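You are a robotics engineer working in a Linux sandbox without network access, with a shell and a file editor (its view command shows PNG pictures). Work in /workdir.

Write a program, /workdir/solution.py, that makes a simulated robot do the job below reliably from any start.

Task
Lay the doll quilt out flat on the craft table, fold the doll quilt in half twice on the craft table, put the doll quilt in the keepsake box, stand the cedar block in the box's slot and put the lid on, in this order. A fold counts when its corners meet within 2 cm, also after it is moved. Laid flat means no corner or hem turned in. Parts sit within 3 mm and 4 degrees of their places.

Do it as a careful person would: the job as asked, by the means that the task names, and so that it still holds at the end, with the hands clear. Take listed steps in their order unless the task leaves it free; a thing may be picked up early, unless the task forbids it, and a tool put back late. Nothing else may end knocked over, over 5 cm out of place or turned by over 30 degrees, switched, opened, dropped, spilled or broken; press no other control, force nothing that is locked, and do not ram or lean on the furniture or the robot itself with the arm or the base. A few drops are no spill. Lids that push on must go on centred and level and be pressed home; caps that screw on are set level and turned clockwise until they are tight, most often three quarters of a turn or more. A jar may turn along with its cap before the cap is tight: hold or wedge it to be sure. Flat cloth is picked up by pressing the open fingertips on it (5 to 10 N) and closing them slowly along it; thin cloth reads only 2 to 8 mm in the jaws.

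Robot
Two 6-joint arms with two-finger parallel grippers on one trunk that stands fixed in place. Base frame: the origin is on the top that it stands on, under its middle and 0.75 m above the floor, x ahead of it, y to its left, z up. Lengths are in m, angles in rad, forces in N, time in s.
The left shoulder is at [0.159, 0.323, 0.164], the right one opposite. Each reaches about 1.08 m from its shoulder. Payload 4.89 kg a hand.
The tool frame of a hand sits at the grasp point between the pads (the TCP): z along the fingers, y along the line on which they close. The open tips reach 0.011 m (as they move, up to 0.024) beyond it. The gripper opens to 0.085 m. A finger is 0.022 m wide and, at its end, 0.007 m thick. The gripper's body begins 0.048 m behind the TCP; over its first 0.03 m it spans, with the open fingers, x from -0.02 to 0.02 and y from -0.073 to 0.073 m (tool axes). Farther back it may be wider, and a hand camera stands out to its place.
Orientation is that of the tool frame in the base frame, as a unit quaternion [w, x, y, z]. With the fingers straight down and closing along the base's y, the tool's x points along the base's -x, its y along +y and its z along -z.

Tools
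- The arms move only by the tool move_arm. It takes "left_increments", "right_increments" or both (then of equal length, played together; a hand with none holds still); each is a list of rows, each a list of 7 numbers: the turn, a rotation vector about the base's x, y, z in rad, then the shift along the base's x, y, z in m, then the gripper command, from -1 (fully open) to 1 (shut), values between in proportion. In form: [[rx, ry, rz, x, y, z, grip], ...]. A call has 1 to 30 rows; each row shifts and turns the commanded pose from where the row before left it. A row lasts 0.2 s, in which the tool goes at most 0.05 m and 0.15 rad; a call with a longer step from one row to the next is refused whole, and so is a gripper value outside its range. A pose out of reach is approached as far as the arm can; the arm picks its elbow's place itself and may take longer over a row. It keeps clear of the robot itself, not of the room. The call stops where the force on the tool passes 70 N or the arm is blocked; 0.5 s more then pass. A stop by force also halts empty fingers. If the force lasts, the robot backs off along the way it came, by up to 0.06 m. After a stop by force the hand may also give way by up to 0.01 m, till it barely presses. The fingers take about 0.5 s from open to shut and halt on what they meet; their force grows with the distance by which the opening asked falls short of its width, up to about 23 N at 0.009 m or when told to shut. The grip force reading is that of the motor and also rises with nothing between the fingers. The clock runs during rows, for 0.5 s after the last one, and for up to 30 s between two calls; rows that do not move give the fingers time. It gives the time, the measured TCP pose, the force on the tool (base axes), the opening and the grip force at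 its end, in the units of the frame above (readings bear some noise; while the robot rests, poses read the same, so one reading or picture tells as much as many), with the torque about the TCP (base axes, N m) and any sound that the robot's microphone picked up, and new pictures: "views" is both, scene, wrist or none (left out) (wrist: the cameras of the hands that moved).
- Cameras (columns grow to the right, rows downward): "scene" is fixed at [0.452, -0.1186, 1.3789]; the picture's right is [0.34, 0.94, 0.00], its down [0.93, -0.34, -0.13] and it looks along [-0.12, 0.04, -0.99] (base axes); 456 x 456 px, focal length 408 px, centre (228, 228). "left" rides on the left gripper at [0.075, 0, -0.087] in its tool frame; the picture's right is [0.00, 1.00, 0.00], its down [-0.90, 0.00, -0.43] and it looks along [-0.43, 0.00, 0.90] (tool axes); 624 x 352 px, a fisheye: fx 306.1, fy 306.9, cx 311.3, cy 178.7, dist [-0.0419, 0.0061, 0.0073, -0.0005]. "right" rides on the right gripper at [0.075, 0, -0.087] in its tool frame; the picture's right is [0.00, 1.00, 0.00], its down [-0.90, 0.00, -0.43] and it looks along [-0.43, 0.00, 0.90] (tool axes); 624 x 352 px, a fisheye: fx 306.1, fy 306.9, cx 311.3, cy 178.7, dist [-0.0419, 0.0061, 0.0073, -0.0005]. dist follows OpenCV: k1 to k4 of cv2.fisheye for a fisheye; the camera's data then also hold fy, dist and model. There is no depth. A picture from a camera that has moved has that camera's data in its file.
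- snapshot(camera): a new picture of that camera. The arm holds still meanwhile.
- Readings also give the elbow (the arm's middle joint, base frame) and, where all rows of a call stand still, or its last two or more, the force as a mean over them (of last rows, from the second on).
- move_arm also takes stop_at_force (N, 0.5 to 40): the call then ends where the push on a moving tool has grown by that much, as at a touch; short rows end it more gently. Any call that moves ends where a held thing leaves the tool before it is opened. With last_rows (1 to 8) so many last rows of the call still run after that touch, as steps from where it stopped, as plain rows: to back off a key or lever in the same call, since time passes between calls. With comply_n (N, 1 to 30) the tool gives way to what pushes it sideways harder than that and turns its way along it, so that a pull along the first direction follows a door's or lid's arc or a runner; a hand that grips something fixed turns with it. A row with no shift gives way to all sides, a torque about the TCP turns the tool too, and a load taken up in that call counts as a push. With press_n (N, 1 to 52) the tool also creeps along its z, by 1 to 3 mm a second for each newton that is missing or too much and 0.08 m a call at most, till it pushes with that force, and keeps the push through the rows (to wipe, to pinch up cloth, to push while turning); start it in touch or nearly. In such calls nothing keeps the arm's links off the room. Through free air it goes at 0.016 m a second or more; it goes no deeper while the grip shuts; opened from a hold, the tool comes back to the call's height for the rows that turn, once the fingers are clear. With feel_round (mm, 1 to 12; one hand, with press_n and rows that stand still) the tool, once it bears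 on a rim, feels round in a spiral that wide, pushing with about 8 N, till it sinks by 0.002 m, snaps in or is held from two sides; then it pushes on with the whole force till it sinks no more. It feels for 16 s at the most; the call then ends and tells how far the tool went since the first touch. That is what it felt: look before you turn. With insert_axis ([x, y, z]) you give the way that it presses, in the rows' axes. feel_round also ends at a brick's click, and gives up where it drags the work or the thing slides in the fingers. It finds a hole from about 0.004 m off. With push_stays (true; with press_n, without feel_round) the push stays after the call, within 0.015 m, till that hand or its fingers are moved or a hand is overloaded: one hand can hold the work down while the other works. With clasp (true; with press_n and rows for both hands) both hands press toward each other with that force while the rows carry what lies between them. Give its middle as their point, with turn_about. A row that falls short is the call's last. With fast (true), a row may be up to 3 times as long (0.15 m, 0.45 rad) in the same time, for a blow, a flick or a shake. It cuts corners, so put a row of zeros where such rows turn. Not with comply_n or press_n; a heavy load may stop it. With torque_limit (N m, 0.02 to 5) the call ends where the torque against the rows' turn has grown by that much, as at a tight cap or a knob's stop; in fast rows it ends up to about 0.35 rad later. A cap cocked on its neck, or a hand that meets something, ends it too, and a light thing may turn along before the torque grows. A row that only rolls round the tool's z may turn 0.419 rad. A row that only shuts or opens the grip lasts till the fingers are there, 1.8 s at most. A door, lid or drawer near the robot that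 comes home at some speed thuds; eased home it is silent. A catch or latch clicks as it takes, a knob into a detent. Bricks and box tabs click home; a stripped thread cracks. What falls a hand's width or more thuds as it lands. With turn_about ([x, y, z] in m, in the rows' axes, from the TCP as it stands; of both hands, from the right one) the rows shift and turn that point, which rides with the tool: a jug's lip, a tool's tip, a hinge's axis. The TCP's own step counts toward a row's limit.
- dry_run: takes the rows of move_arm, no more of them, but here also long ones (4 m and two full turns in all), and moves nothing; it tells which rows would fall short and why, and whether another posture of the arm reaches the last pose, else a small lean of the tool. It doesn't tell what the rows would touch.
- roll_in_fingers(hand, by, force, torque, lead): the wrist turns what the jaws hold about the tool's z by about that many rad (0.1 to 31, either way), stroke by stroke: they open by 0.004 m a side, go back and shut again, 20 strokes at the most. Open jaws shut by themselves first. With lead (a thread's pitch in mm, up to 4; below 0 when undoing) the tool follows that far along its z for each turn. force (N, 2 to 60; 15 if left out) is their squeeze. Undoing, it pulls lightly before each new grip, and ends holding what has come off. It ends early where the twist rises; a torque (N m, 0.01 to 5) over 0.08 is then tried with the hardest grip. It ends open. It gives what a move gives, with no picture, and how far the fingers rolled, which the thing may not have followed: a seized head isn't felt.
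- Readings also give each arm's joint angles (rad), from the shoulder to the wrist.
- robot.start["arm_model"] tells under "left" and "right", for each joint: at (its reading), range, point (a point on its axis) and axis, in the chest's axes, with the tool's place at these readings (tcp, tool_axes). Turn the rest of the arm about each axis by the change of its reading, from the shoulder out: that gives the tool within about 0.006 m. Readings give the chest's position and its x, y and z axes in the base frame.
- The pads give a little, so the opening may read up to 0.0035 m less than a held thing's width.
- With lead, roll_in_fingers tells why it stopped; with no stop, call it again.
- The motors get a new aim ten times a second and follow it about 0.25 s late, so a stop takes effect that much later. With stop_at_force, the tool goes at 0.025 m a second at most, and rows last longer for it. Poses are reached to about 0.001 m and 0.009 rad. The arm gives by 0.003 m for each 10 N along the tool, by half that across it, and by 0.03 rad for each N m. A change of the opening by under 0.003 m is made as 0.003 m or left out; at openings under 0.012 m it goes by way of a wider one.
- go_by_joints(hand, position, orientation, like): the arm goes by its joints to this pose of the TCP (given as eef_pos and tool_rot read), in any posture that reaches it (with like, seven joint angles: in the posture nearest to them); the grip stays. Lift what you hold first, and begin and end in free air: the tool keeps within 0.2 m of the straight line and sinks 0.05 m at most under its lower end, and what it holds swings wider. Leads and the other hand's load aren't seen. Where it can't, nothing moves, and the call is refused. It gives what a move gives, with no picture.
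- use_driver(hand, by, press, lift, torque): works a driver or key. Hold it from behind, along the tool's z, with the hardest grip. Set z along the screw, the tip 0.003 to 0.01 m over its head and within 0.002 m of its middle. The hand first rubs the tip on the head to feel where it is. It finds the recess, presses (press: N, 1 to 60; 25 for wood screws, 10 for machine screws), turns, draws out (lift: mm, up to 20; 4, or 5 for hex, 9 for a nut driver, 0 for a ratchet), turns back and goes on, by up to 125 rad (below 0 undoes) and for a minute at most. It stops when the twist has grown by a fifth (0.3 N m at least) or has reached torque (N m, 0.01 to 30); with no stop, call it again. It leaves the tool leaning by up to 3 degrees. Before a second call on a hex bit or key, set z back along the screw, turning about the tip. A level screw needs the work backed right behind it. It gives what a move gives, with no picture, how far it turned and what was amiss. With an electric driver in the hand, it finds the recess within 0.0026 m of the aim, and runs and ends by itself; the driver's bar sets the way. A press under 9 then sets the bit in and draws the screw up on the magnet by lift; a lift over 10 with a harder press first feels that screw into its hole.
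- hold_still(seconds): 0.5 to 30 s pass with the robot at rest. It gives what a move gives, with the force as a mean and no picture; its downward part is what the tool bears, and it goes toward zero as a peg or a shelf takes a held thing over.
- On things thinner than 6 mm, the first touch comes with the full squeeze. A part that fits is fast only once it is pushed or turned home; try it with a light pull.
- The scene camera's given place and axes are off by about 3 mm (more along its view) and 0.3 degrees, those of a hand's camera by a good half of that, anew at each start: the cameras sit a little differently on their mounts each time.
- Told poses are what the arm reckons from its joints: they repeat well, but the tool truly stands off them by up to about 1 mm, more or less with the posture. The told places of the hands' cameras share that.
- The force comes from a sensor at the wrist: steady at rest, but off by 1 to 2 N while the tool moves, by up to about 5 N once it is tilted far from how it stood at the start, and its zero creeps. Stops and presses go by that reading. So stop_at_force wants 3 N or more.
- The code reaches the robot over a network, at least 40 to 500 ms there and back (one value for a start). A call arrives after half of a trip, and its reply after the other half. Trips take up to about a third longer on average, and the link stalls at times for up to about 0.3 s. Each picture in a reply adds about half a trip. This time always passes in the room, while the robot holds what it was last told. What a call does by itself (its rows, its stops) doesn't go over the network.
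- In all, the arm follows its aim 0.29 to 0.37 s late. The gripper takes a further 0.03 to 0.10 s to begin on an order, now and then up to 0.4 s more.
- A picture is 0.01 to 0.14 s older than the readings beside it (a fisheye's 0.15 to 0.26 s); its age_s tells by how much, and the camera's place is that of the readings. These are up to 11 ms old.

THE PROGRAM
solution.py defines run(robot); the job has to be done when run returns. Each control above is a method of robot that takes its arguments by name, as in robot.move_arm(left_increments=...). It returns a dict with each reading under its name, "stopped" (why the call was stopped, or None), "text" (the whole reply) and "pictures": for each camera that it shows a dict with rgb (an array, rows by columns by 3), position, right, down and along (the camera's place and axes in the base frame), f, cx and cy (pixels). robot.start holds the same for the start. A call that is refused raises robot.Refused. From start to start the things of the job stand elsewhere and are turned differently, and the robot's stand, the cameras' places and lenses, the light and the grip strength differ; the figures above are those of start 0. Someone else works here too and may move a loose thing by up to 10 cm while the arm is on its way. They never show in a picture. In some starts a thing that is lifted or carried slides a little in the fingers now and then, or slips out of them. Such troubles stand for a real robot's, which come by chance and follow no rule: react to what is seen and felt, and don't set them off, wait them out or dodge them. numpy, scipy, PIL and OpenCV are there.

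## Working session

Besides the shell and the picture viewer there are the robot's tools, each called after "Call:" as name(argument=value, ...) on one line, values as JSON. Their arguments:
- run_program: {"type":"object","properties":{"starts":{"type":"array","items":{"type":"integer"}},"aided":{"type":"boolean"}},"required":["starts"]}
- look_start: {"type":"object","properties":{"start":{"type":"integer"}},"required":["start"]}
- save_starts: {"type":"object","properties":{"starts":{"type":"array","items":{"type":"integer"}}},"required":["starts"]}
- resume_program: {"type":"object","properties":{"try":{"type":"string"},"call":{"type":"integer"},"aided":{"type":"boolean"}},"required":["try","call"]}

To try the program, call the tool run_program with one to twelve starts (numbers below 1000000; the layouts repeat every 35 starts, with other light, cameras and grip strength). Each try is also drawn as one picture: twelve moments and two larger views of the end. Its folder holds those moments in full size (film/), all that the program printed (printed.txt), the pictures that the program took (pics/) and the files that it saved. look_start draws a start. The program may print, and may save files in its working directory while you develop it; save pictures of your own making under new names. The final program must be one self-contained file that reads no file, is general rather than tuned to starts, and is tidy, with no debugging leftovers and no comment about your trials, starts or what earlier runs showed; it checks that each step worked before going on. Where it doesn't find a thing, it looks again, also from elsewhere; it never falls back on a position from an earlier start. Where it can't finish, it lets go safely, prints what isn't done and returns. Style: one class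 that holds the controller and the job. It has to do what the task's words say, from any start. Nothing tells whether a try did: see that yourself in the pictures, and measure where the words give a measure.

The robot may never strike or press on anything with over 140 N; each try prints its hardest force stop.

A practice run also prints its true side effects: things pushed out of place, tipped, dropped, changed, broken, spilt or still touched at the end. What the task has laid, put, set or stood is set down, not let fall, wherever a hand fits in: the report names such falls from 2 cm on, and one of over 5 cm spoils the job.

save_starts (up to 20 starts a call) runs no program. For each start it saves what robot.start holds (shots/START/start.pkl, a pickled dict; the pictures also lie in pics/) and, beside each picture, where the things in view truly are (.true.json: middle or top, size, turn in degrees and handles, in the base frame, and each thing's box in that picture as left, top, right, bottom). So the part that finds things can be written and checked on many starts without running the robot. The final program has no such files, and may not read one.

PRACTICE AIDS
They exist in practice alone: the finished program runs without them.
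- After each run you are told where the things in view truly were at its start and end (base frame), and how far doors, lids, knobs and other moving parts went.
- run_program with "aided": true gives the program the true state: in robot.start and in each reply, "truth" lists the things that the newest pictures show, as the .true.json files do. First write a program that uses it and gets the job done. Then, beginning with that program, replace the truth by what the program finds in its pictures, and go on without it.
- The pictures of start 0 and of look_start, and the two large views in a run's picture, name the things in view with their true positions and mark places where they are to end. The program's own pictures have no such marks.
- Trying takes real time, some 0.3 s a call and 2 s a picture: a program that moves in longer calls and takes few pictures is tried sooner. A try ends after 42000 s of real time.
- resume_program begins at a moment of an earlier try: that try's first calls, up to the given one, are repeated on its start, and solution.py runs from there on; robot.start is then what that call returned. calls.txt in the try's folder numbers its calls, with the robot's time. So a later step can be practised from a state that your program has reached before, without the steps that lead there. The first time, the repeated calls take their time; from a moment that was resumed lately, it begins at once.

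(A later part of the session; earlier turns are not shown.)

View /workdir/viz/a.png

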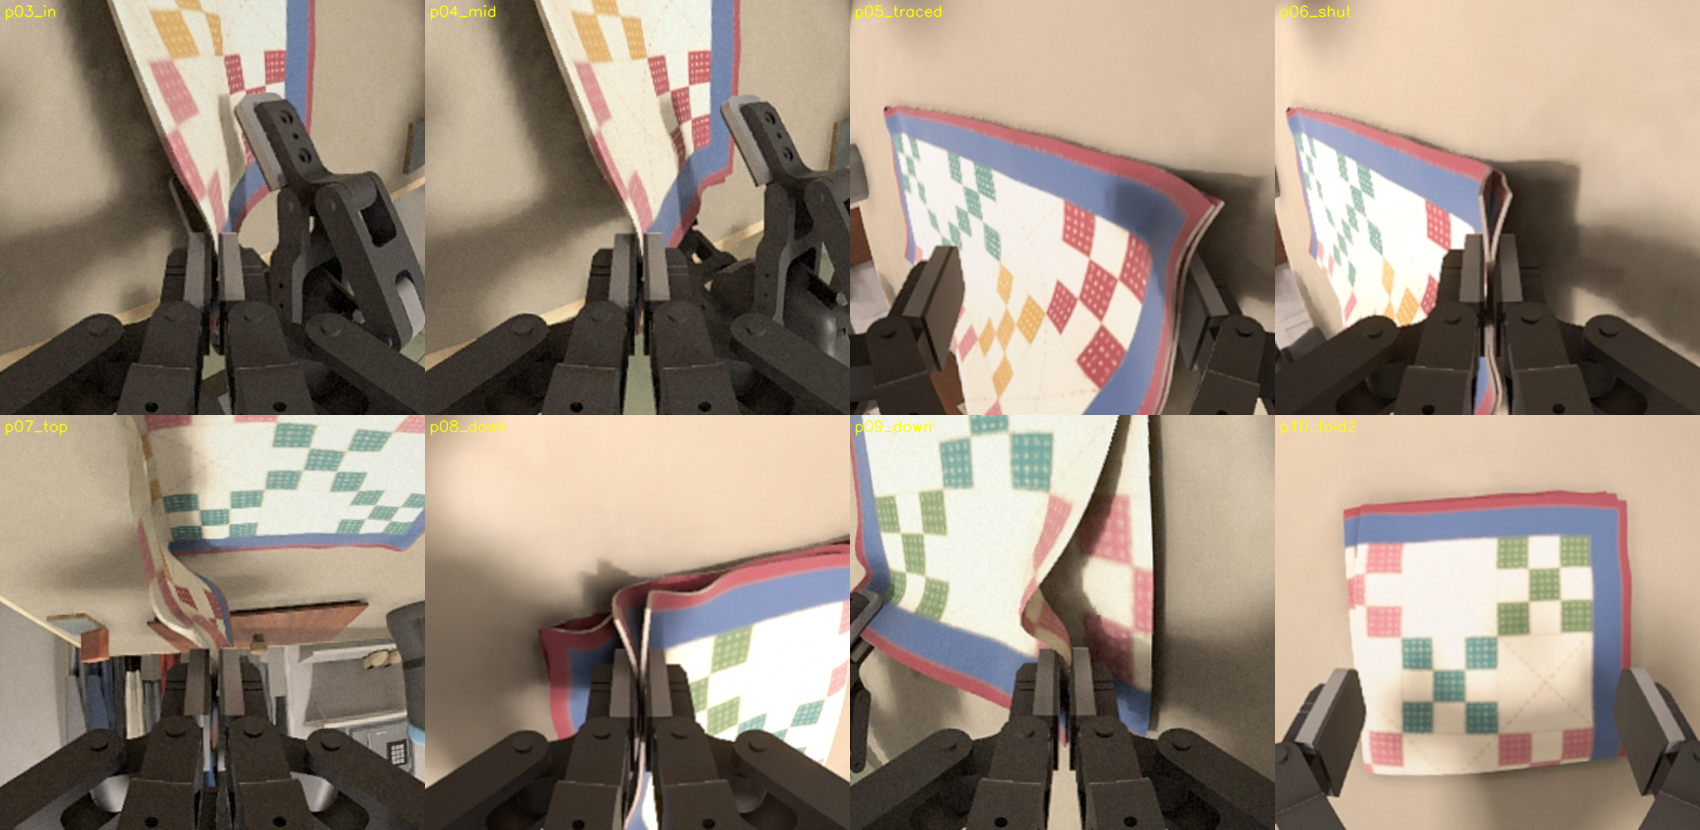

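```bash
cd /workdir && cat solution.py && cat dev/core.py && tail -15 runs/056_start31/calls.txt
```

```text
import sys;sys.path.insert(0,'/workdir/dev')
from exp import *
def ends(b):
    c=corners(b);o=np.argsort(c[:,0]);return c[o[:2]].mean(0),c[o[2:]].mean(0)
def run(robot):
    b=C(robot);b.snap('left','s',True)
    n,f=ends(b);u=nrm(f-n);v=np.array([-u[1],u[0]]);a=bearing(v)
    K=f-v*0.184-u*0.022;y=a-90
    b.move(left=[0.55,0.25,0.15,a-180],right=[*K,0.1,y],jaw=0.04)
    edge4(b,dict(right=K),dict(right=y),-v,0.034,D=0.003,gap=0.004)
    k=K+v*0.031
    b.move(right=[leaned([*(k+v*0.02),0.04],y,-v*15),leaned([*(k+v*0.02),0.085],y,-v*35)],speed=0.1);spread(b,'lifted','right')
    n,f=ends(b);p=k+v*0.055;p+=u*((f-p)@u);e=f-v*0.02-u*0.027;W=0.07;yl=a-180;R=48
    b.move(left=[tipat(p+u*0.03,0.03,yl,u,R,W),tipat(p+u*0.015,0.0065,yl,u,R,W)],jaw=W)
    b.move(left=[tipat(p-u*0.03,0.0065,yl,u,R,W)],speed=0.05);b.snap('right','in',True)
    b.move(left=tipat((p-u*0.03)*0.7+e*0.3,0.016,yl,u,R,W),speed=0.05);b.snap('right','mid',True)
    b.move(left=tipat(e,0.016,yl,u,R,W),speed=0.05);spread(b,'traced','left')
    ws=list(np.linspace(W,0.012,6))+[0.003];Q=[tipat(e,0.016,yl,u,R,w) for w in ws]
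    raw(b,'left',[rowof(q0,q1,w) for q0,q1,w in zip(Q[:-1],Q[1:],ws)]+[[0]*6+[1]]*3);b.jaw['left']=0
    spread(b,'shut','left')
    n,f=ends(b);u=nrm(f-n);v=np.array([-u[1],u[0]]);tab=0.026
    e1=n-v*0.02+u*(tab-0.003);k1=n-v*(0.184-0.028)+u*0.022;k0=e-v*0.136+u*0.003
    b.move(right=leaned([*k0,0.02],y,-v*35),speed=0.1)
    T=[0.12,0.25,0.375,0.5,0.625,0.75,0.88,1]
    H=lambda t:0.016+0.1*min(t,1-t)*2
    path=lambda T:dict(left=[leaned([*(e+(e1-e)*t),H(t)],yl,u*(R-(R+25)*t)) for t in T],right=[leaned([*(k0+(k1-k0)*t),H(t)+0.002],y+180*t,-v*(35+15*np.sin(np.pi*t))) for t in T])
    b.move(**path(T[:4]),speed=0.1);spread(b,'top','right')
    b.move(**path(T[4:]),speed=0.1);spread(b,'down','left');b.snap('right','down',True)
    b.shift(HANDS,[0,0,0.003],jaw=0.018,wait=2)
    b.move(left=b.pose('left')+[*(-u*0.03),0.015,0,0,0],right=b.pose('right')+[*(-v*0.03),0.015,0,0,0],speed=0.06)
    b.shift(HANDS,[0,0,0.1])
    b.move(right=[0.4,-0.35,0.3,90],jaw=0.085)
    b.move(left=b.campose([0.33,0.06,0.25],0),jaw=0.085)
    spread(b,'fold2','left')
import numpy as np, pickle, os, time, cv2
from scipy.spatial.transform import Rotation
np.set_printoptions(precision=3,suppress=True,linewidth=200)
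HANDS=('left','right')
DOWN=np.diag([-1.,1,-1])
CAM=np.array([0.075,0,-0.087])
def attitude(yaw,pitch=0.,roll=0.):
    return Rotation.from_euler('ZYX',[yaw,pitch,roll],degrees=True).as_matrix()@DOWN
def grip(w): return 1.0 if w<=0 else float(np.clip(1-2*w/0.085,-1,1))
def wrap(a,period=360.): return (a+period/2)%period-period/2
def unit(a): return np.array([np.cos(np.radians(a)),np.sin(np.radians(a))])
def bearing(v): return float(np.degrees(np.arctan2(v[1],v[0])))
def project(pic,P):
    d=np.asarray(P,float)-pic['position']
    x,y,z=d@pic['right'],d@pic['down'],d@pic['along']
    if pic.get('model')=='fisheye':
        r=np.hypot(x,y)+1e-12; t=np.arctan2(r,z); k=pic['dist']; t2=t*t
        s=t*(1+t2*(k[0]+t2*(k[1]+t2*(k[2]+t2*k[3]))))/r
    else: s=1/np.maximum(z,1e-6)
    return np.stack([pic['cx']+pic['f']*x*s-0.5,pic['cy']+pic.get('fy',pic['f'])*y*s-0.5],-1)
def rays(pic,uv):
    uv=np.asarray(uv,float)+0.5
    x=(uv[...,0]-pic['cx'])/pic['f'];y=(uv[...,1]-pic['cy'])/pic.get('fy',pic['f'])
    z=np.ones_like(x)
    if pic.get('model')=='fisheye':
        r=np.hypot(x,y)+1e-12;t=r.copy();k=pic['dist']
        for _ in range(6):
            t2=t*t;t=r/(1+t2*(k[0]+t2*(k[1]+t2*(k[2]+t2*k[3]))))
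        x,y,z=x*np.sin(t)/r,y*np.sin(t)/r,np.cos(t)
    d=x[...,None]*pic['right']+y[...,None]*pic['down']+z[...,None]*pic['along']
    return d/np.linalg.norm(d,axis=-1,keepdims=True)
def onplane(pic,uv,z):
    d=rays(pic,uv);return pic['position']+d*((z-pic['position'][2])/d[...,2])[...,None]
def ortho(pic,c,half,res,z=0.,img=None):
    hx,hy=(half,half) if np.isscalar(half) else half
    xs=c[0]+np.arange(-hx,hx,res);ys=c[1]+np.arange(-hy,hy,res)
    X,Y=np.meshgrid(xs,ys,indexing='ij')
    uv=project(pic,np.stack([X,Y,np.full_like(X,z)],-1)).astype(np.float32)
    return cv2.remap(pic['rgb'] if img is None else img,uv[...,0],uv[...,1],cv2.INTER_CUBIC)
class C:
    def __init__(s,r):
        s.robot=r;s.state=r.start;s.n=0;s.t0=time.time();s.truth=r.start.get('truth')
        if 'left_opening' not in s.state: s.state=r.hold_still(seconds=0.5)
        s.jaw={h:(0. if s.state[h+'_opening']<0.012 else s.state[h+'_opening']) for h in HANDS}
    def heading(s,h,p):
        side=1 if h=='left' else -1
        d=np.array(p[:2])-[0.06,0.42*side]
        return bearing(d)+side*np.degrees(np.arcsin(min(1,0.133/np.linalg.norm(d))))
    def yaw_for(s,h,p,yaw,period=360.):
        hd=s.heading(h,p);return hd+wrap(yaw-hd,period)
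    def pose(s,h):
        q=s.state[h+'_tool_rot'];R=Rotation.from_quat(q[1:]+q[:1]).as_matrix()
        y,p,r=Rotation.from_matrix(R@DOWN).as_euler('ZYX',degrees=True)
        j=np.degrees(s.state[h+'_joint angles']);ref=(j[6]-j[0])*(1 if h=='left' else -1)
        return np.array([*s.state[h+'_eef_pos'],ref+wrap(y-ref),p,r])
    def send(s,rows,**kw):
        n=len(next(iter(rows.values())))
        for i in range(0,n,30):
            s.state=s.robot.move_arm(**{h+'_increments':[[float(x) for x in r] for r in v[i:i+30]] for h,v in rows.items()},**kw)
            if s.state.get('truth'): s.truth=s.state['truth']
            for l in s.state['text'].split('\n'):
                if 'reach' in l or 'sound' in l or 'heard' in l: print('   !',l)
            if s.state['stopped']:
                if 'as was asked' not in s.state['stopped']: print('   stopped',s.state['stopped'][:110])
                return False
        return True
    def move(s,speed=0.22,wait=0,jaw=None,opts={},**paths):
        paths={h:np.atleast_2d(np.array(v,float)) for h,v in paths.items()}
        paths={h:np.vstack([s.pose(h),np.pad(v,((0,0),(0,6-v.shape[1])))]) for h,v in paths.items()}
        for h in paths:
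            if jaw is not None: s.jaw[h]=jaw
        cost=np.max([np.maximum(np.linalg.norm(np.diff(v[:,:3],axis=0),axis=1)/(0.2*speed),np.linalg.norm(np.diff(v[:,3:],axis=0),axis=1)/7.5) for v in paths.values()],axis=0)
        rows={}
        for h,v in paths.items():
            P=[v[0]]
            for a,b,c in zip(v[:-1],v[1:],cost):
                n=max(1,int(np.ceil(c)));P+=[a+(b-a)*k/n for k in range(1,n+1)]
            P+=[P[-1]]*wait
            rows[h]=[[*Rotation.from_matrix(attitude(*b[3:])@attitude(*a[3:]).T).as_rotvec(),*(b-a)[:3],grip(s.jaw[h])] for a,b in zip(P[:-1],P[1:])]
        return s.send(rows,**opts)
    def shift(s,hands,d,**kw):
        return s.move(**{h:s.pose(h)+np.pad(d,(0,6-len(d))) for h in hands},**kw)
    def campose(s,c,yaw,tilt=0.):
        pitch=25.5-tilt
        return np.array([*(np.array(c)-attitude(yaw,pitch)@CAM),yaw,pitch,0])
    def q(s):
        r=[x for x in s.truth if x['name']=='doll quilt']
        return r[0] if r else None
    def T(s,name):
        r=[x for x in s.truth if x['name']==name]
        return r[-1] if r else None
    def st(s,tag=''):
        o=s.state
        print(f"{tag} t={o['clock']} r={time.time()-s.t0:.0f}",*[f"{h[0]}: {np.round(s.pose(h)[:3],3)}{np.round(s.pose(h)[3:]).astype(int)} f{np.array(o[h+'_wrist_force'])} w{o[h+'_opening']}" for h in HANDS])
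    def snap(s,c,name='',quiet=False):
        o=s.robot.snapshot(camera=c)
        if o.get('truth'): s.truth=o['truth']
        s.n+=1
        o['pose']={h:s.pose(h) for h in HANDS};o['jaw']={h:s.state[h+'_opening'] for h in HANDS}
        pickle.dump(o,open(f'p{s.n:02d}_{name}.pkl','wb'))
        q=s.q() if s.truth else None
        if q and not quiet: print(s.n,name,c,q['own_corners'],q['lies_open'],q['top_z'],{k:v for k,v in q.items() if k not in('name','centre','corners','own_corners','lies_open','top_z')})
        return o['pictures'][c]
    def touch(s,h,depth=0.03,force=4):
        return not s.shift([h],[0,0,-depth],opts=dict(stop_at_force=force))
    def pinch(s,hands,press=7,n=6):
        rows={h:[[0]*6+[g] for g in np.linspace(grip(s.jaw[h]),1,n+1)[1:]]+[[0]*6+[1]]*2 for h in hands}
        for h in hands: s.jaw[h]=0
        return s.send(rows,press_n=press)
112 206.7 s snapshot
113 210.0 s move_arm
114 210.2 s snapshot
115 211.9 s move_arm
116 216.3 s move_arm
117 216.5 s snapshot
118 221.0 s move_arm
119 221.2 s snapshot
120 221.5 s snapshot
121 223.0 s move_arm
122 224.4 s move_arm
123 225.9 s move_arm
124 229.3 s move_arm
125 232.8 s move_arm
126 232.9 s snapshot
```

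```bash
cd /workdir && cat dev/exp.py
```

```text
from core import *
def pair(c,phi,w,z,yaws,roll=0):
    n=unit(phi+90); n=n if n[1]>0 else -n
    return dict(left=[*(c+n*w),z,*yaws[0]],right=[*(c-n*w),z,*yaws[1]])
def cat(*ps): return {h:[p[h] for p in ps] for h in HANDS}
def grab(b,h,p,yaw,w=0.045,n=6,roll=0,snap=True,z=0.045):
    for k in range(3):
        b.move(**{h:[*p,z,yaw,0,roll]},jaw=w,speed=0.15)
        b.touch(h,0.04)
        z0=b.pose(h)[2];f=b.state[h+'_wrist_force']
        b.pinch([h],n=n)
        print(h,'touch',round(z0,4),f,'->',round(b.pose(h)[2],4),b.state[h+'_wrist_force'],b.state[h+'_opening'],b.state['clock'])
        if snap: b.snap(h,'pinch',True)
        if b.state[h+'_opening']>0.0008:
            b.shift([h],[0,0,0.003]);return True
        b.shift([h],[0,0,0.02])
def corners(b): return np.array(b.q()['own_corners'])[:,:2]
def nrm(v): return v/np.linalg.norm(v)
def variant():
    f='/workdir/dev/counter';n=int(open(f).read());open(f,'w').write(str(n+1));return n
def grab2(b,h,p,yaw,w=0.045,n=6,press=7,pitch=0):
    b.move(**{h:[*p,0.045,yaw,pitch,0]},jaw=w,speed=0.15)
    b.touch(h,0.04);z0=b.pose(h)[2]
    b.pinch([h],n=n,press=press)
    print(h,'touch',round(z0,4),'->',round(b.pose(h)[2],4),b.state[h+'_wrist_force'],b.state[h+'_opening'],b.state['clock'])
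def P(c,a,w,z,t=0):
    return dict(left=[*(np.array(c)+unit(a)*w),z,a-180,-t,0],right=[*(np.array(c)-unit(a)*w),z,a,-t,0])
def lay(b,end,a,sgn,w,t=0,z0=0.):
    u=unit(a+90*sgn);e=np.array(end)
    return b.move(**cat(*[P(e-u*d,a,w,z+z0,t) for d,z in [(.25,.25),(.23,.215),(.15,.16),(.03,.04),(0,.031)]]),speed=0.12)
def load(b,h,zero):
    R=attitude(*b.pose(h)[3:])
    f=np.array(b.state[h+'_wrist_force'])-zero[0];t=np.array(b.state[h+'_torque'])-zero[1]
    return f[2],(R.T@t)[0]
def edge(b,h,p,yaw,out,w=0.04,tilt=3,press=7,n=5):
    # p on the edge, out = outward unit vector
    s=np.sign(unit(yaw+90)@out)
    c=p-out*(w/2-0.004)
    b.move(**{h:[*c,0.04,yaw,0,-s*tilt]},jaw=w,speed=0.15,wait=2)
    zero=np.array(b.state[h+'_wrist_force']),np.array(b.state[h+'_torque'])
    b.touch(h,0.04);z0=b.pose(h)[2]
    b.send({h:[[0]*6+[grip(w)]]*3},press_n=press)
    f,t=load(b,h,zero)
    print(h,'touch',round(z0,4),'load',round(f,1),'lever toward out (mm)',round(-s*t/f*1000,1))
    b.snap(h,'touch',True)
    b.pinch([h],n=n,press=press)
    print('  ->',round(b.pose(h)[2],4),b.state[h+'_wrist_force'],b.state[h+'_opening'],b.state['clock'])
    b.snap(h,'pinch')
    p=b.pose(h);p[2]+=0.004;p[5]=0
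    b.move(**{h:p},wait=2);print('  ->',b.state[h+'_opening'])
def edge2(b,h,p,yaw,out,w=0.042,tilt=4,press=7,n=5,gap=0.005,follow=1.0):
    s=np.sign(unit(yaw+90)@out)
    c=p-out*(w/2-gap)
    b.move(**{h:[*c,0.04,yaw,0,-s*tilt]},jaw=w,speed=0.15,wait=2)
    zero=np.array(b.state[h+'_wrist_force']),np.array(b.state[h+'_torque'])
    b.touch(h,0.04);z0=b.pose(h)[2]
    f,t=load(b,h,zero)
    print(h,'touch',round(z0,4),'load',round(f,1),'lever',round(-s*t/f*1000,1),end=' ')
    b.snap(h,'touch',True)
    d=-out*w/2/n*follow
    rows=[[0]*6+[grip(w)]]*2+[[0,0,0,*d,0,g] for g in np.linspace(grip(w),1,n+1)[1:]]+[[0]*6+[1]]*2
    b.jaw[h]=0;b.send({h:rows},press_n=press)
    print('->',round(b.pose(h)[2],4),b.state[h+'_wrist_force'],b.state[h+'_opening'],b.state['clock'],end=' ')
    p=b.pose(h);p[2]+=0.004;p[5]=0
    b.move(**{h:p},wait=2);print('->',b.state[h+'_opening'])
    b.snap(h,'pinch')
def ext(w): return 0.024-0.057+np.sqrt(0.057**2-(w/2-0.006)**2)
def raw(b,h,rows): return b.send({h:rows})
def grab3(b,h,p,yaw,w=0.06,press=10,step=0.004,level=3,last=0.014):
    b.move(**{h:[*p,ext(w)+0.016,yaw]},jaw=w,speed=0.15,wait=2)
    zero=np.array(b.state[h+'_wrist_force']),np.array(b.state[h+'_torque'])
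    b.touch(h,0.04);z0=b.pose(h)[2];g=grip(w)
    f,t=load(b,h,zero)
    raw(b,h,[[0,0,0,0,0,-0.0003*(press-f),g]]+[[0]*6+[g]]*2)
    log=[]
    for k in range(level+1):
        f,t=load(b,h,zero);log.append((round(float(f),1),round(float(t/f*1000))))
        if k==level or abs(t/f)<0.005: break
        ax=attitude(*b.pose(h)[3:])[:,0]
        raw(b,h,[[*(ax*t/f*0.5),0,0,-0.0003*(press-f),g]]+[[0]*6+[g]]*2)
    ws=list(np.arange(w,last-1e-6,-step))+[0.]
    e=[ext(x) for x in ws]+[ext(0)]
    rows=[[0,0,0,0,0,e[i+1]-e[i]+1e-5,grip(x)] for i,x in enumerate(ws)]+[[0]*6+[1]]*1
    b.jaw[h]=0;raw(b,h,rows)
    o=b.state[h+'_opening'];f,t=load(b,h,zero)
    raw(b,h,[[0,0,0,0,0,0.0003*f+0.002,1]]+[[0]*6+[1]]*1)
    print(h[0],round(z0,4),log,'->',round(f,1),o,b.state[h+'_opening'],end=' ')
def settle(b,h,zero,g,press,level=3):
    f,t=load(b,h,zero)
    raw(b,h,[[0,0,0,0,0,-0.0003*(press-f),g]]+[[0]*6+[g]]*2)
    for k in range(level+1):
        f,t=load(b,h,zero)
        if k==level or abs(t)<0.006*f: break
        ax=attitude(*b.pose(h)[3:])[:,0]
        raw(b,h,[[*(ax*np.clip(t/f,-.03,.03)*0.35),0,0,-0.0003*(press-f),g]]+[[0]*6+[g]]*2)
    return f
def gather(b,h,w,w1,step=0.004):
    ws=list(np.linspace(w,w1,int(round((w-w1)/step))+1))
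    e=[ext(x) for x in ws];e+=[e[-1]]
    raw(b,h,[[0,0,0,0,0,e[i+1]-e[i]+1e-5,grip(x)] for i,x in enumerate(ws)])
def grab4(b,h,p,yaw,stages=((0.06,0.014),),press=10,end=4,snap=False):
    for k,(w,w1) in enumerate(stages):
        if k: b.shift([h],[0,0,0.005])
        b.move(**{h:[*p,ext(w)+(0.016 if k==0 else 0.008),yaw]},jaw=w,speed=0.15,wait=2)
        zero=np.array(b.state[h+'_wrist_force']),np.array(b.state[h+'_torque'])
        b.touch(h,0.04)
        settle(b,h,zero,grip(w),press)
        gather(b,h,w,w1);b.jaw[h]=w1
        print('gathered',b.state[h+'_opening'],end=' ')
        if snap: b.snap(h,'gath',True)
    f,t=load(b,h,zero);g=grip(w1)
    raw(b,h,[[0,0,0,0,0,0.0003*(f-end),g],[0]*6+[g],[0,0,0,0,0,1e-4,1],[0]*6+[1]]);b.jaw[h]=0
    print('shut',round(load(b,h,zero)[0],1),b.state[h+'_opening'],end=' ')
    raw(b,h,[[0,0,0,0,0,0.003,1]]+[[0]*6+[1]]*1)
    print('up',b.state[h+'_opening'],end=' ')
def grabboth(b,pts,yaws,w=0.085,press=8,end=4,w1=0.013,step=0.005,tilt={},snap=False):
    b.move(**{h:[*pts[h],ext(w)+0.022,yaws[h]] for h in pts},jaw=w,speed=0.15,wait=2)
    zero={h:(np.array(b.state[h+'_wrist_force']),np.array(b.state[h+'_torque'])) for h in pts}
    for h in pts: b.touch(h,0.04)
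    for k in range(3):
        L={h:load(b,h,zero[h]) for h in pts};rows={}
        if k and all(abs(t)<0.006*f and abs(f-press)<2.5 for f,t in L.values()): break
        for h,(f,t) in L.items():
            ax=attitude(*b.pose(h)[3:])[:,0]
            rows[h]=[[*(ax*np.clip(t/max(f,3),-.03,.03)*0.35*(k>0)),0,0,-0.0003*(press-f),grip(w)]]+[[0]*6+[grip(w)]]*2
        b.send(rows)
    print('z',[round(b.pose(h)[2]-ext(w),4) for h in pts],[(round(float(f),1),round(float(t/f*1000))) for f,t in (load(b,h,zero[h]) for h in pts)],end=' ')
    ws=list(np.linspace(w,w1,int(round((w-w1)/step))+1));e=[ext(x) for x in ws];e+=[e[-1]]
    b.send({h:[[0,0,0,0,0,e[i+1]-e[i]+1e-5,grip(x)] for i,x in enumerate(ws)] for h in pts})
    op=lambda:[b.state[h+'_opening'] for h in pts]
    L={h:load(b,h,zero[h]) for h in pts};g=grip(w1)
    print('gath',op(),[round(float(f),1) for f,t in L.values()],end=' ')
    b.send({h:[[0,0,0,0,0,0.0003*(L[h][0]-end),g],[0]*6+[g],[0,0,0,0,0,1e-4,1],[0]*6+[1]] for h in pts})
    for h in pts: b.jaw[h]=0
    print('shut',op(),end=' ')
    b.send({h:[[0,0,0,0,0,0.003,1],[0]*6+[1]] for h in pts});print('up',op())
    if snap:
        for h in pts: b.snap(h,'pinch',True)
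def spread(b,tag,cam='scene'):
    b.snap(cam,tag,True);c=np.array(b.q()['own_corners'])
    print(tag,np.round(c.mean(0),3),np.round((c-c.mean(0))*1000).astype(int).tolist(),'max',round(max(np.linalg.norm(x-y) for x in c for y in c)*1000),'top',b.q()['top_z'],b.q()['lies_open'],[b.state[h+'_opening'] for h in HANDS])
def edge3(b,h,p,out,W=0.04,gap=0.003,D=0.002,press=7,follow=1.,w1=0.013,end=4,step=0.004,yaw=None):
    # p on the edge; D = height of inner tip over outer tip
    if yaw is None: yaw=b.yaw_for(h,p,bearing(out)-90,180)
    s=np.sign(unit(yaw+90)@out)
    def at(w,z):
        t=np.arcsin(D/(max(w,w1)+0.007));R=attitude(yaw,0,-s*np.degrees(t))
        inner=np.array([*(p-out*(W-gap)+out*(W-w)/2*(1-follow)),z+D])
        return np.array([*(inner+s*R[:,1]*w/2-R[:,2]*ext(w)),yaw,0,-s*np.degrees(t)])
    b.move(**{h:at(W,0.014)},jaw=W,speed=0.15,wait=2)
    zero=np.array(b.state[h+'_wrist_force']),np.array(b.state[h+'_torque'])
    b.touch(h,0.03);g=grip(W)
    f,t=load(b,h,zero);raw(b,h,[[0,0,0,0,0,-0.0003*(press-f),g]]+[[0]*6+[g]]*2)
    f,t=load(b,h,zero);z=b.pose(h)[2]-at(W,0)[2]
    log=f'z {z*1000:.1f} f {f:.1f} lev {-s*t/f*1000:.0f}'
    ws=list(np.linspace(W,w1,int(round((W-w1)/step))+1));Q=[at(w,0) for w in ws];Q+=[Q[-1]]
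    raw(b,h,[[*Rotation.from_matrix(attitude(*q1[3:])@attitude(*q0[3:]).T).as_rotvec(),*((q1-q0)[:3]+[0,0,1e-5]),grip(w)] for q0,q1,w in zip(Q[:-1],Q[1:],ws)])
    f,t=load(b,h,zero);g=grip(w1);log+=f' | f {f:.1f} lev {-s*t/f*1000:.0f} {b.state[h+"_opening"]}'
    raw(b,h,[[0,0,0,*(-out*w1/2*follow),0.0003*(f-end),g],[0,0,0,0,0,1e-4,1],[0]*6+[1],[0]*6+[1]]);b.jaw[h]=0
    log+=f' shut {b.state[h+"_opening"]}'
    q=b.pose(h);q[2]+=0.004;q[5]=0;b.move(**{h:q},wait=1)
    return log+f' up {b.state[h+"_opening"]}'
def edge4(b,pts,yaws,out,W=0.04,gap=0.003,D=0.003,press=10,w1=0.013,end=7,step=0.004,bias=0.005,hold=0.):
    S={h:np.sign(unit(yaws[h]+90)@out) for h in pts};Ds={h:D for h in pts};Z={h:0.012 for h in pts}
    def at(h,w):
        t=np.degrees(np.arcsin(Ds[h]/(max(w,w1)+0.007)));R=attitude(yaws[h],0,-S[h]*t)
        inner=np.array([*(pts[h]-out*(W-gap)),Z[h]+Ds[h]/2])
        return np.array([*(inner+S[h]*R[:,1]*w/2-R[:,2]*ext(w)),yaws[h],0,-S[h]*t])
    def row(q0,q1,w): return [*Rotation.from_matrix(attitude(*q1[3:])@attitude(*q0[3:]).T).as_rotvec(),*((q1-q0)[:3]+[0,0,1e-5]),grip(w)]
    b.move(**{h:at(h,W) for h in pts},jaw=W,speed=0.15,wait=2)
    zero={h:(np.array(b.state[h+'_wrist_force']),np.array(b.state[h+'_torque'])) for h in pts}
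    for h in pts:
        z=b.pose(h)[2];b.touch(h,0.03);Z[h]+=b.pose(h)[2]-z
    log={h:[] for h in pts}
    def felt(h):
        f,t=load(b,h,zero[h]);lev=-S[h]*t/max(f,3);log[h].append(f'{f:.0f}/{lev*1000:.0f}');return f,lev
    for k in range(5):
        L={h:felt(h) for h in pts};rows={}
        if k==4 or k and all(abs(l-bias)<0.008 and abs(f-press)<2.5 for f,l in L.values()): break
        for h,(f,l) in L.items():
            q0=at(h,W);Z[h]-=0.0003*(press-f)
            if k: Ds[h]-=np.clip(l-bias,-.03,.03)*0.02
            rows[h]=[row(q0,at(h,W),W)]+[[0]*6+[grip(W)]]*2
        b.send(rows)
    for h in pts: log[h].append(f'D {Ds[h]*1000:.1f}')
    ws=list(np.linspace(W,w1,int(round((W-w1)/step))+1))
    b.send({h:[row(at(h,w),at(h,wn),w) for w,wn in zip(ws,ws[1:]+ws[-1:])] for h in pts})
    L={h:felt(h) for h in pts}
    g=grip(hold)
    b.send({h:[[0,0,0,*(-out*(w1-max(hold,.003))/2),0.0003*(L[h][0]-end),grip(w1)],[0]*6+[grip(w1)],[0,0,0,0,0,1e-4,g],[0]*6+[g],[0]*6+[g]] for h in pts})
    for h in pts: b.jaw[h]=hold;log[h]+=[b.state[h+'_opening'],b.state[h+'_gripper_force']]
    b.move(**{h:[*(b.pose(h)[:3]+[0,0,0.004]),yaws[h],0,0] for h in pts},wait=1)
    for h in pts: print('  ',h[0],*log[h][-5:],b.state[h+'_opening'])
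def tips(m,u,a,w,s,z,t=0):
    d=P(m+u*s,a,w,z);sg=1 if attitude(a-180,0,30)[:2,2]@u<0 else -1
    d['left'][5]=sg*t;d['right'][5]=-sg*t
    for h in d:
        R=attitude(*d[h][3:]);d[h][:3]=np.array([*d[h][:2],z])-R[:,2]*0.024
    return d
def hump(b,h,p,yaw,W=0.064,w1=0.04,press=6):
    b.move(**{h:[*p,ext(W)+0.016,yaw]},jaw=W,speed=0.15,wait=2)
    zero=np.array(b.state[h+'_wrist_force']),np.array(b.state[h+'_torque'])
    b.touch(h,0.04);settle(b,h,zero,grip(W),press);z=b.pose(h)[2]-ext(W)
    gather(b,h,W,w1);b.jaw[h]=w1
    b.shift([h],[0,0,0.006],wait=1);b.shift([h],[0,0,0.05])
    return z
def tipat(p,z,yaw,out,roll,w):
    # pose with the pad edge of the outer finger at (p,z)
    s=np.sign(unit(yaw+90)@out);R=attitude(yaw,0,-s*roll)
    return np.array([*(np.array([*p,z])-s*R[:,1]*w/2-R[:,2]*ext(w)),yaw,0,-s*roll])
def rowof(q0,q1,w): return [*Rotation.from_matrix(attitude(*q1[3:])@attitude(*q0[3:]).T).as_rotvec(),*((q1-q0)[:3]+[0,0,1e-5]),grip(w)]
def scoop(b,h,p,yaw,out,slide,depth=0.02,roll=45,W=0.042,z=0.0065):
    b.move(**{h:[tipat(p+out*0.02,0.05,yaw,out,roll,W),tipat(p+out*0.015,z,yaw,out,roll,W)]},jaw=W,speed=0.12,wait=1);b.snap(h,'before',True)
    p=p-out*depth
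    b.move(**{h:[tipat(p,z,yaw,out,roll,W),tipat(p+slide,z,yaw,out,roll,W)]},speed=0.04,wait=1);b.snap(h,'in',True);f=b.state[h+'_wrist_force']
    ws=list(np.linspace(W,0.012,5))+[0.003]
    Q=[tipat(p+slide,z+0.001,yaw,out,roll,w) for w in ws]
    raw(b,h,[rowof(q0,q1,w) for q0,q1,w in zip(Q[:-1],Q[1:],ws)]+[[0]*6+[1]]*3);b.jaw[h]=0
    b.snap(h,'shut',True);print(h,f,b.state[h+'_opening'],b.state[h+'_wrist_force'])
def leaned(tip,spin,lean,w=0.,side=None):
    # lean: horizontal vector (deg) toward which the body leans; tip = point between the finger ends
    lean=np.array(lean,float);R=Rotation.from_rotvec([-lean[1],lean[0],0],degrees=True).as_matrix()@attitude(spin)
    y,p,r=Rotation.from_matrix(R@DOWN).as_euler('ZYX',degrees=True)
    return np.array([*(np.array(tip)-R[:,2]*ext(w)),spin+wrap(y-spin),p,r])
```

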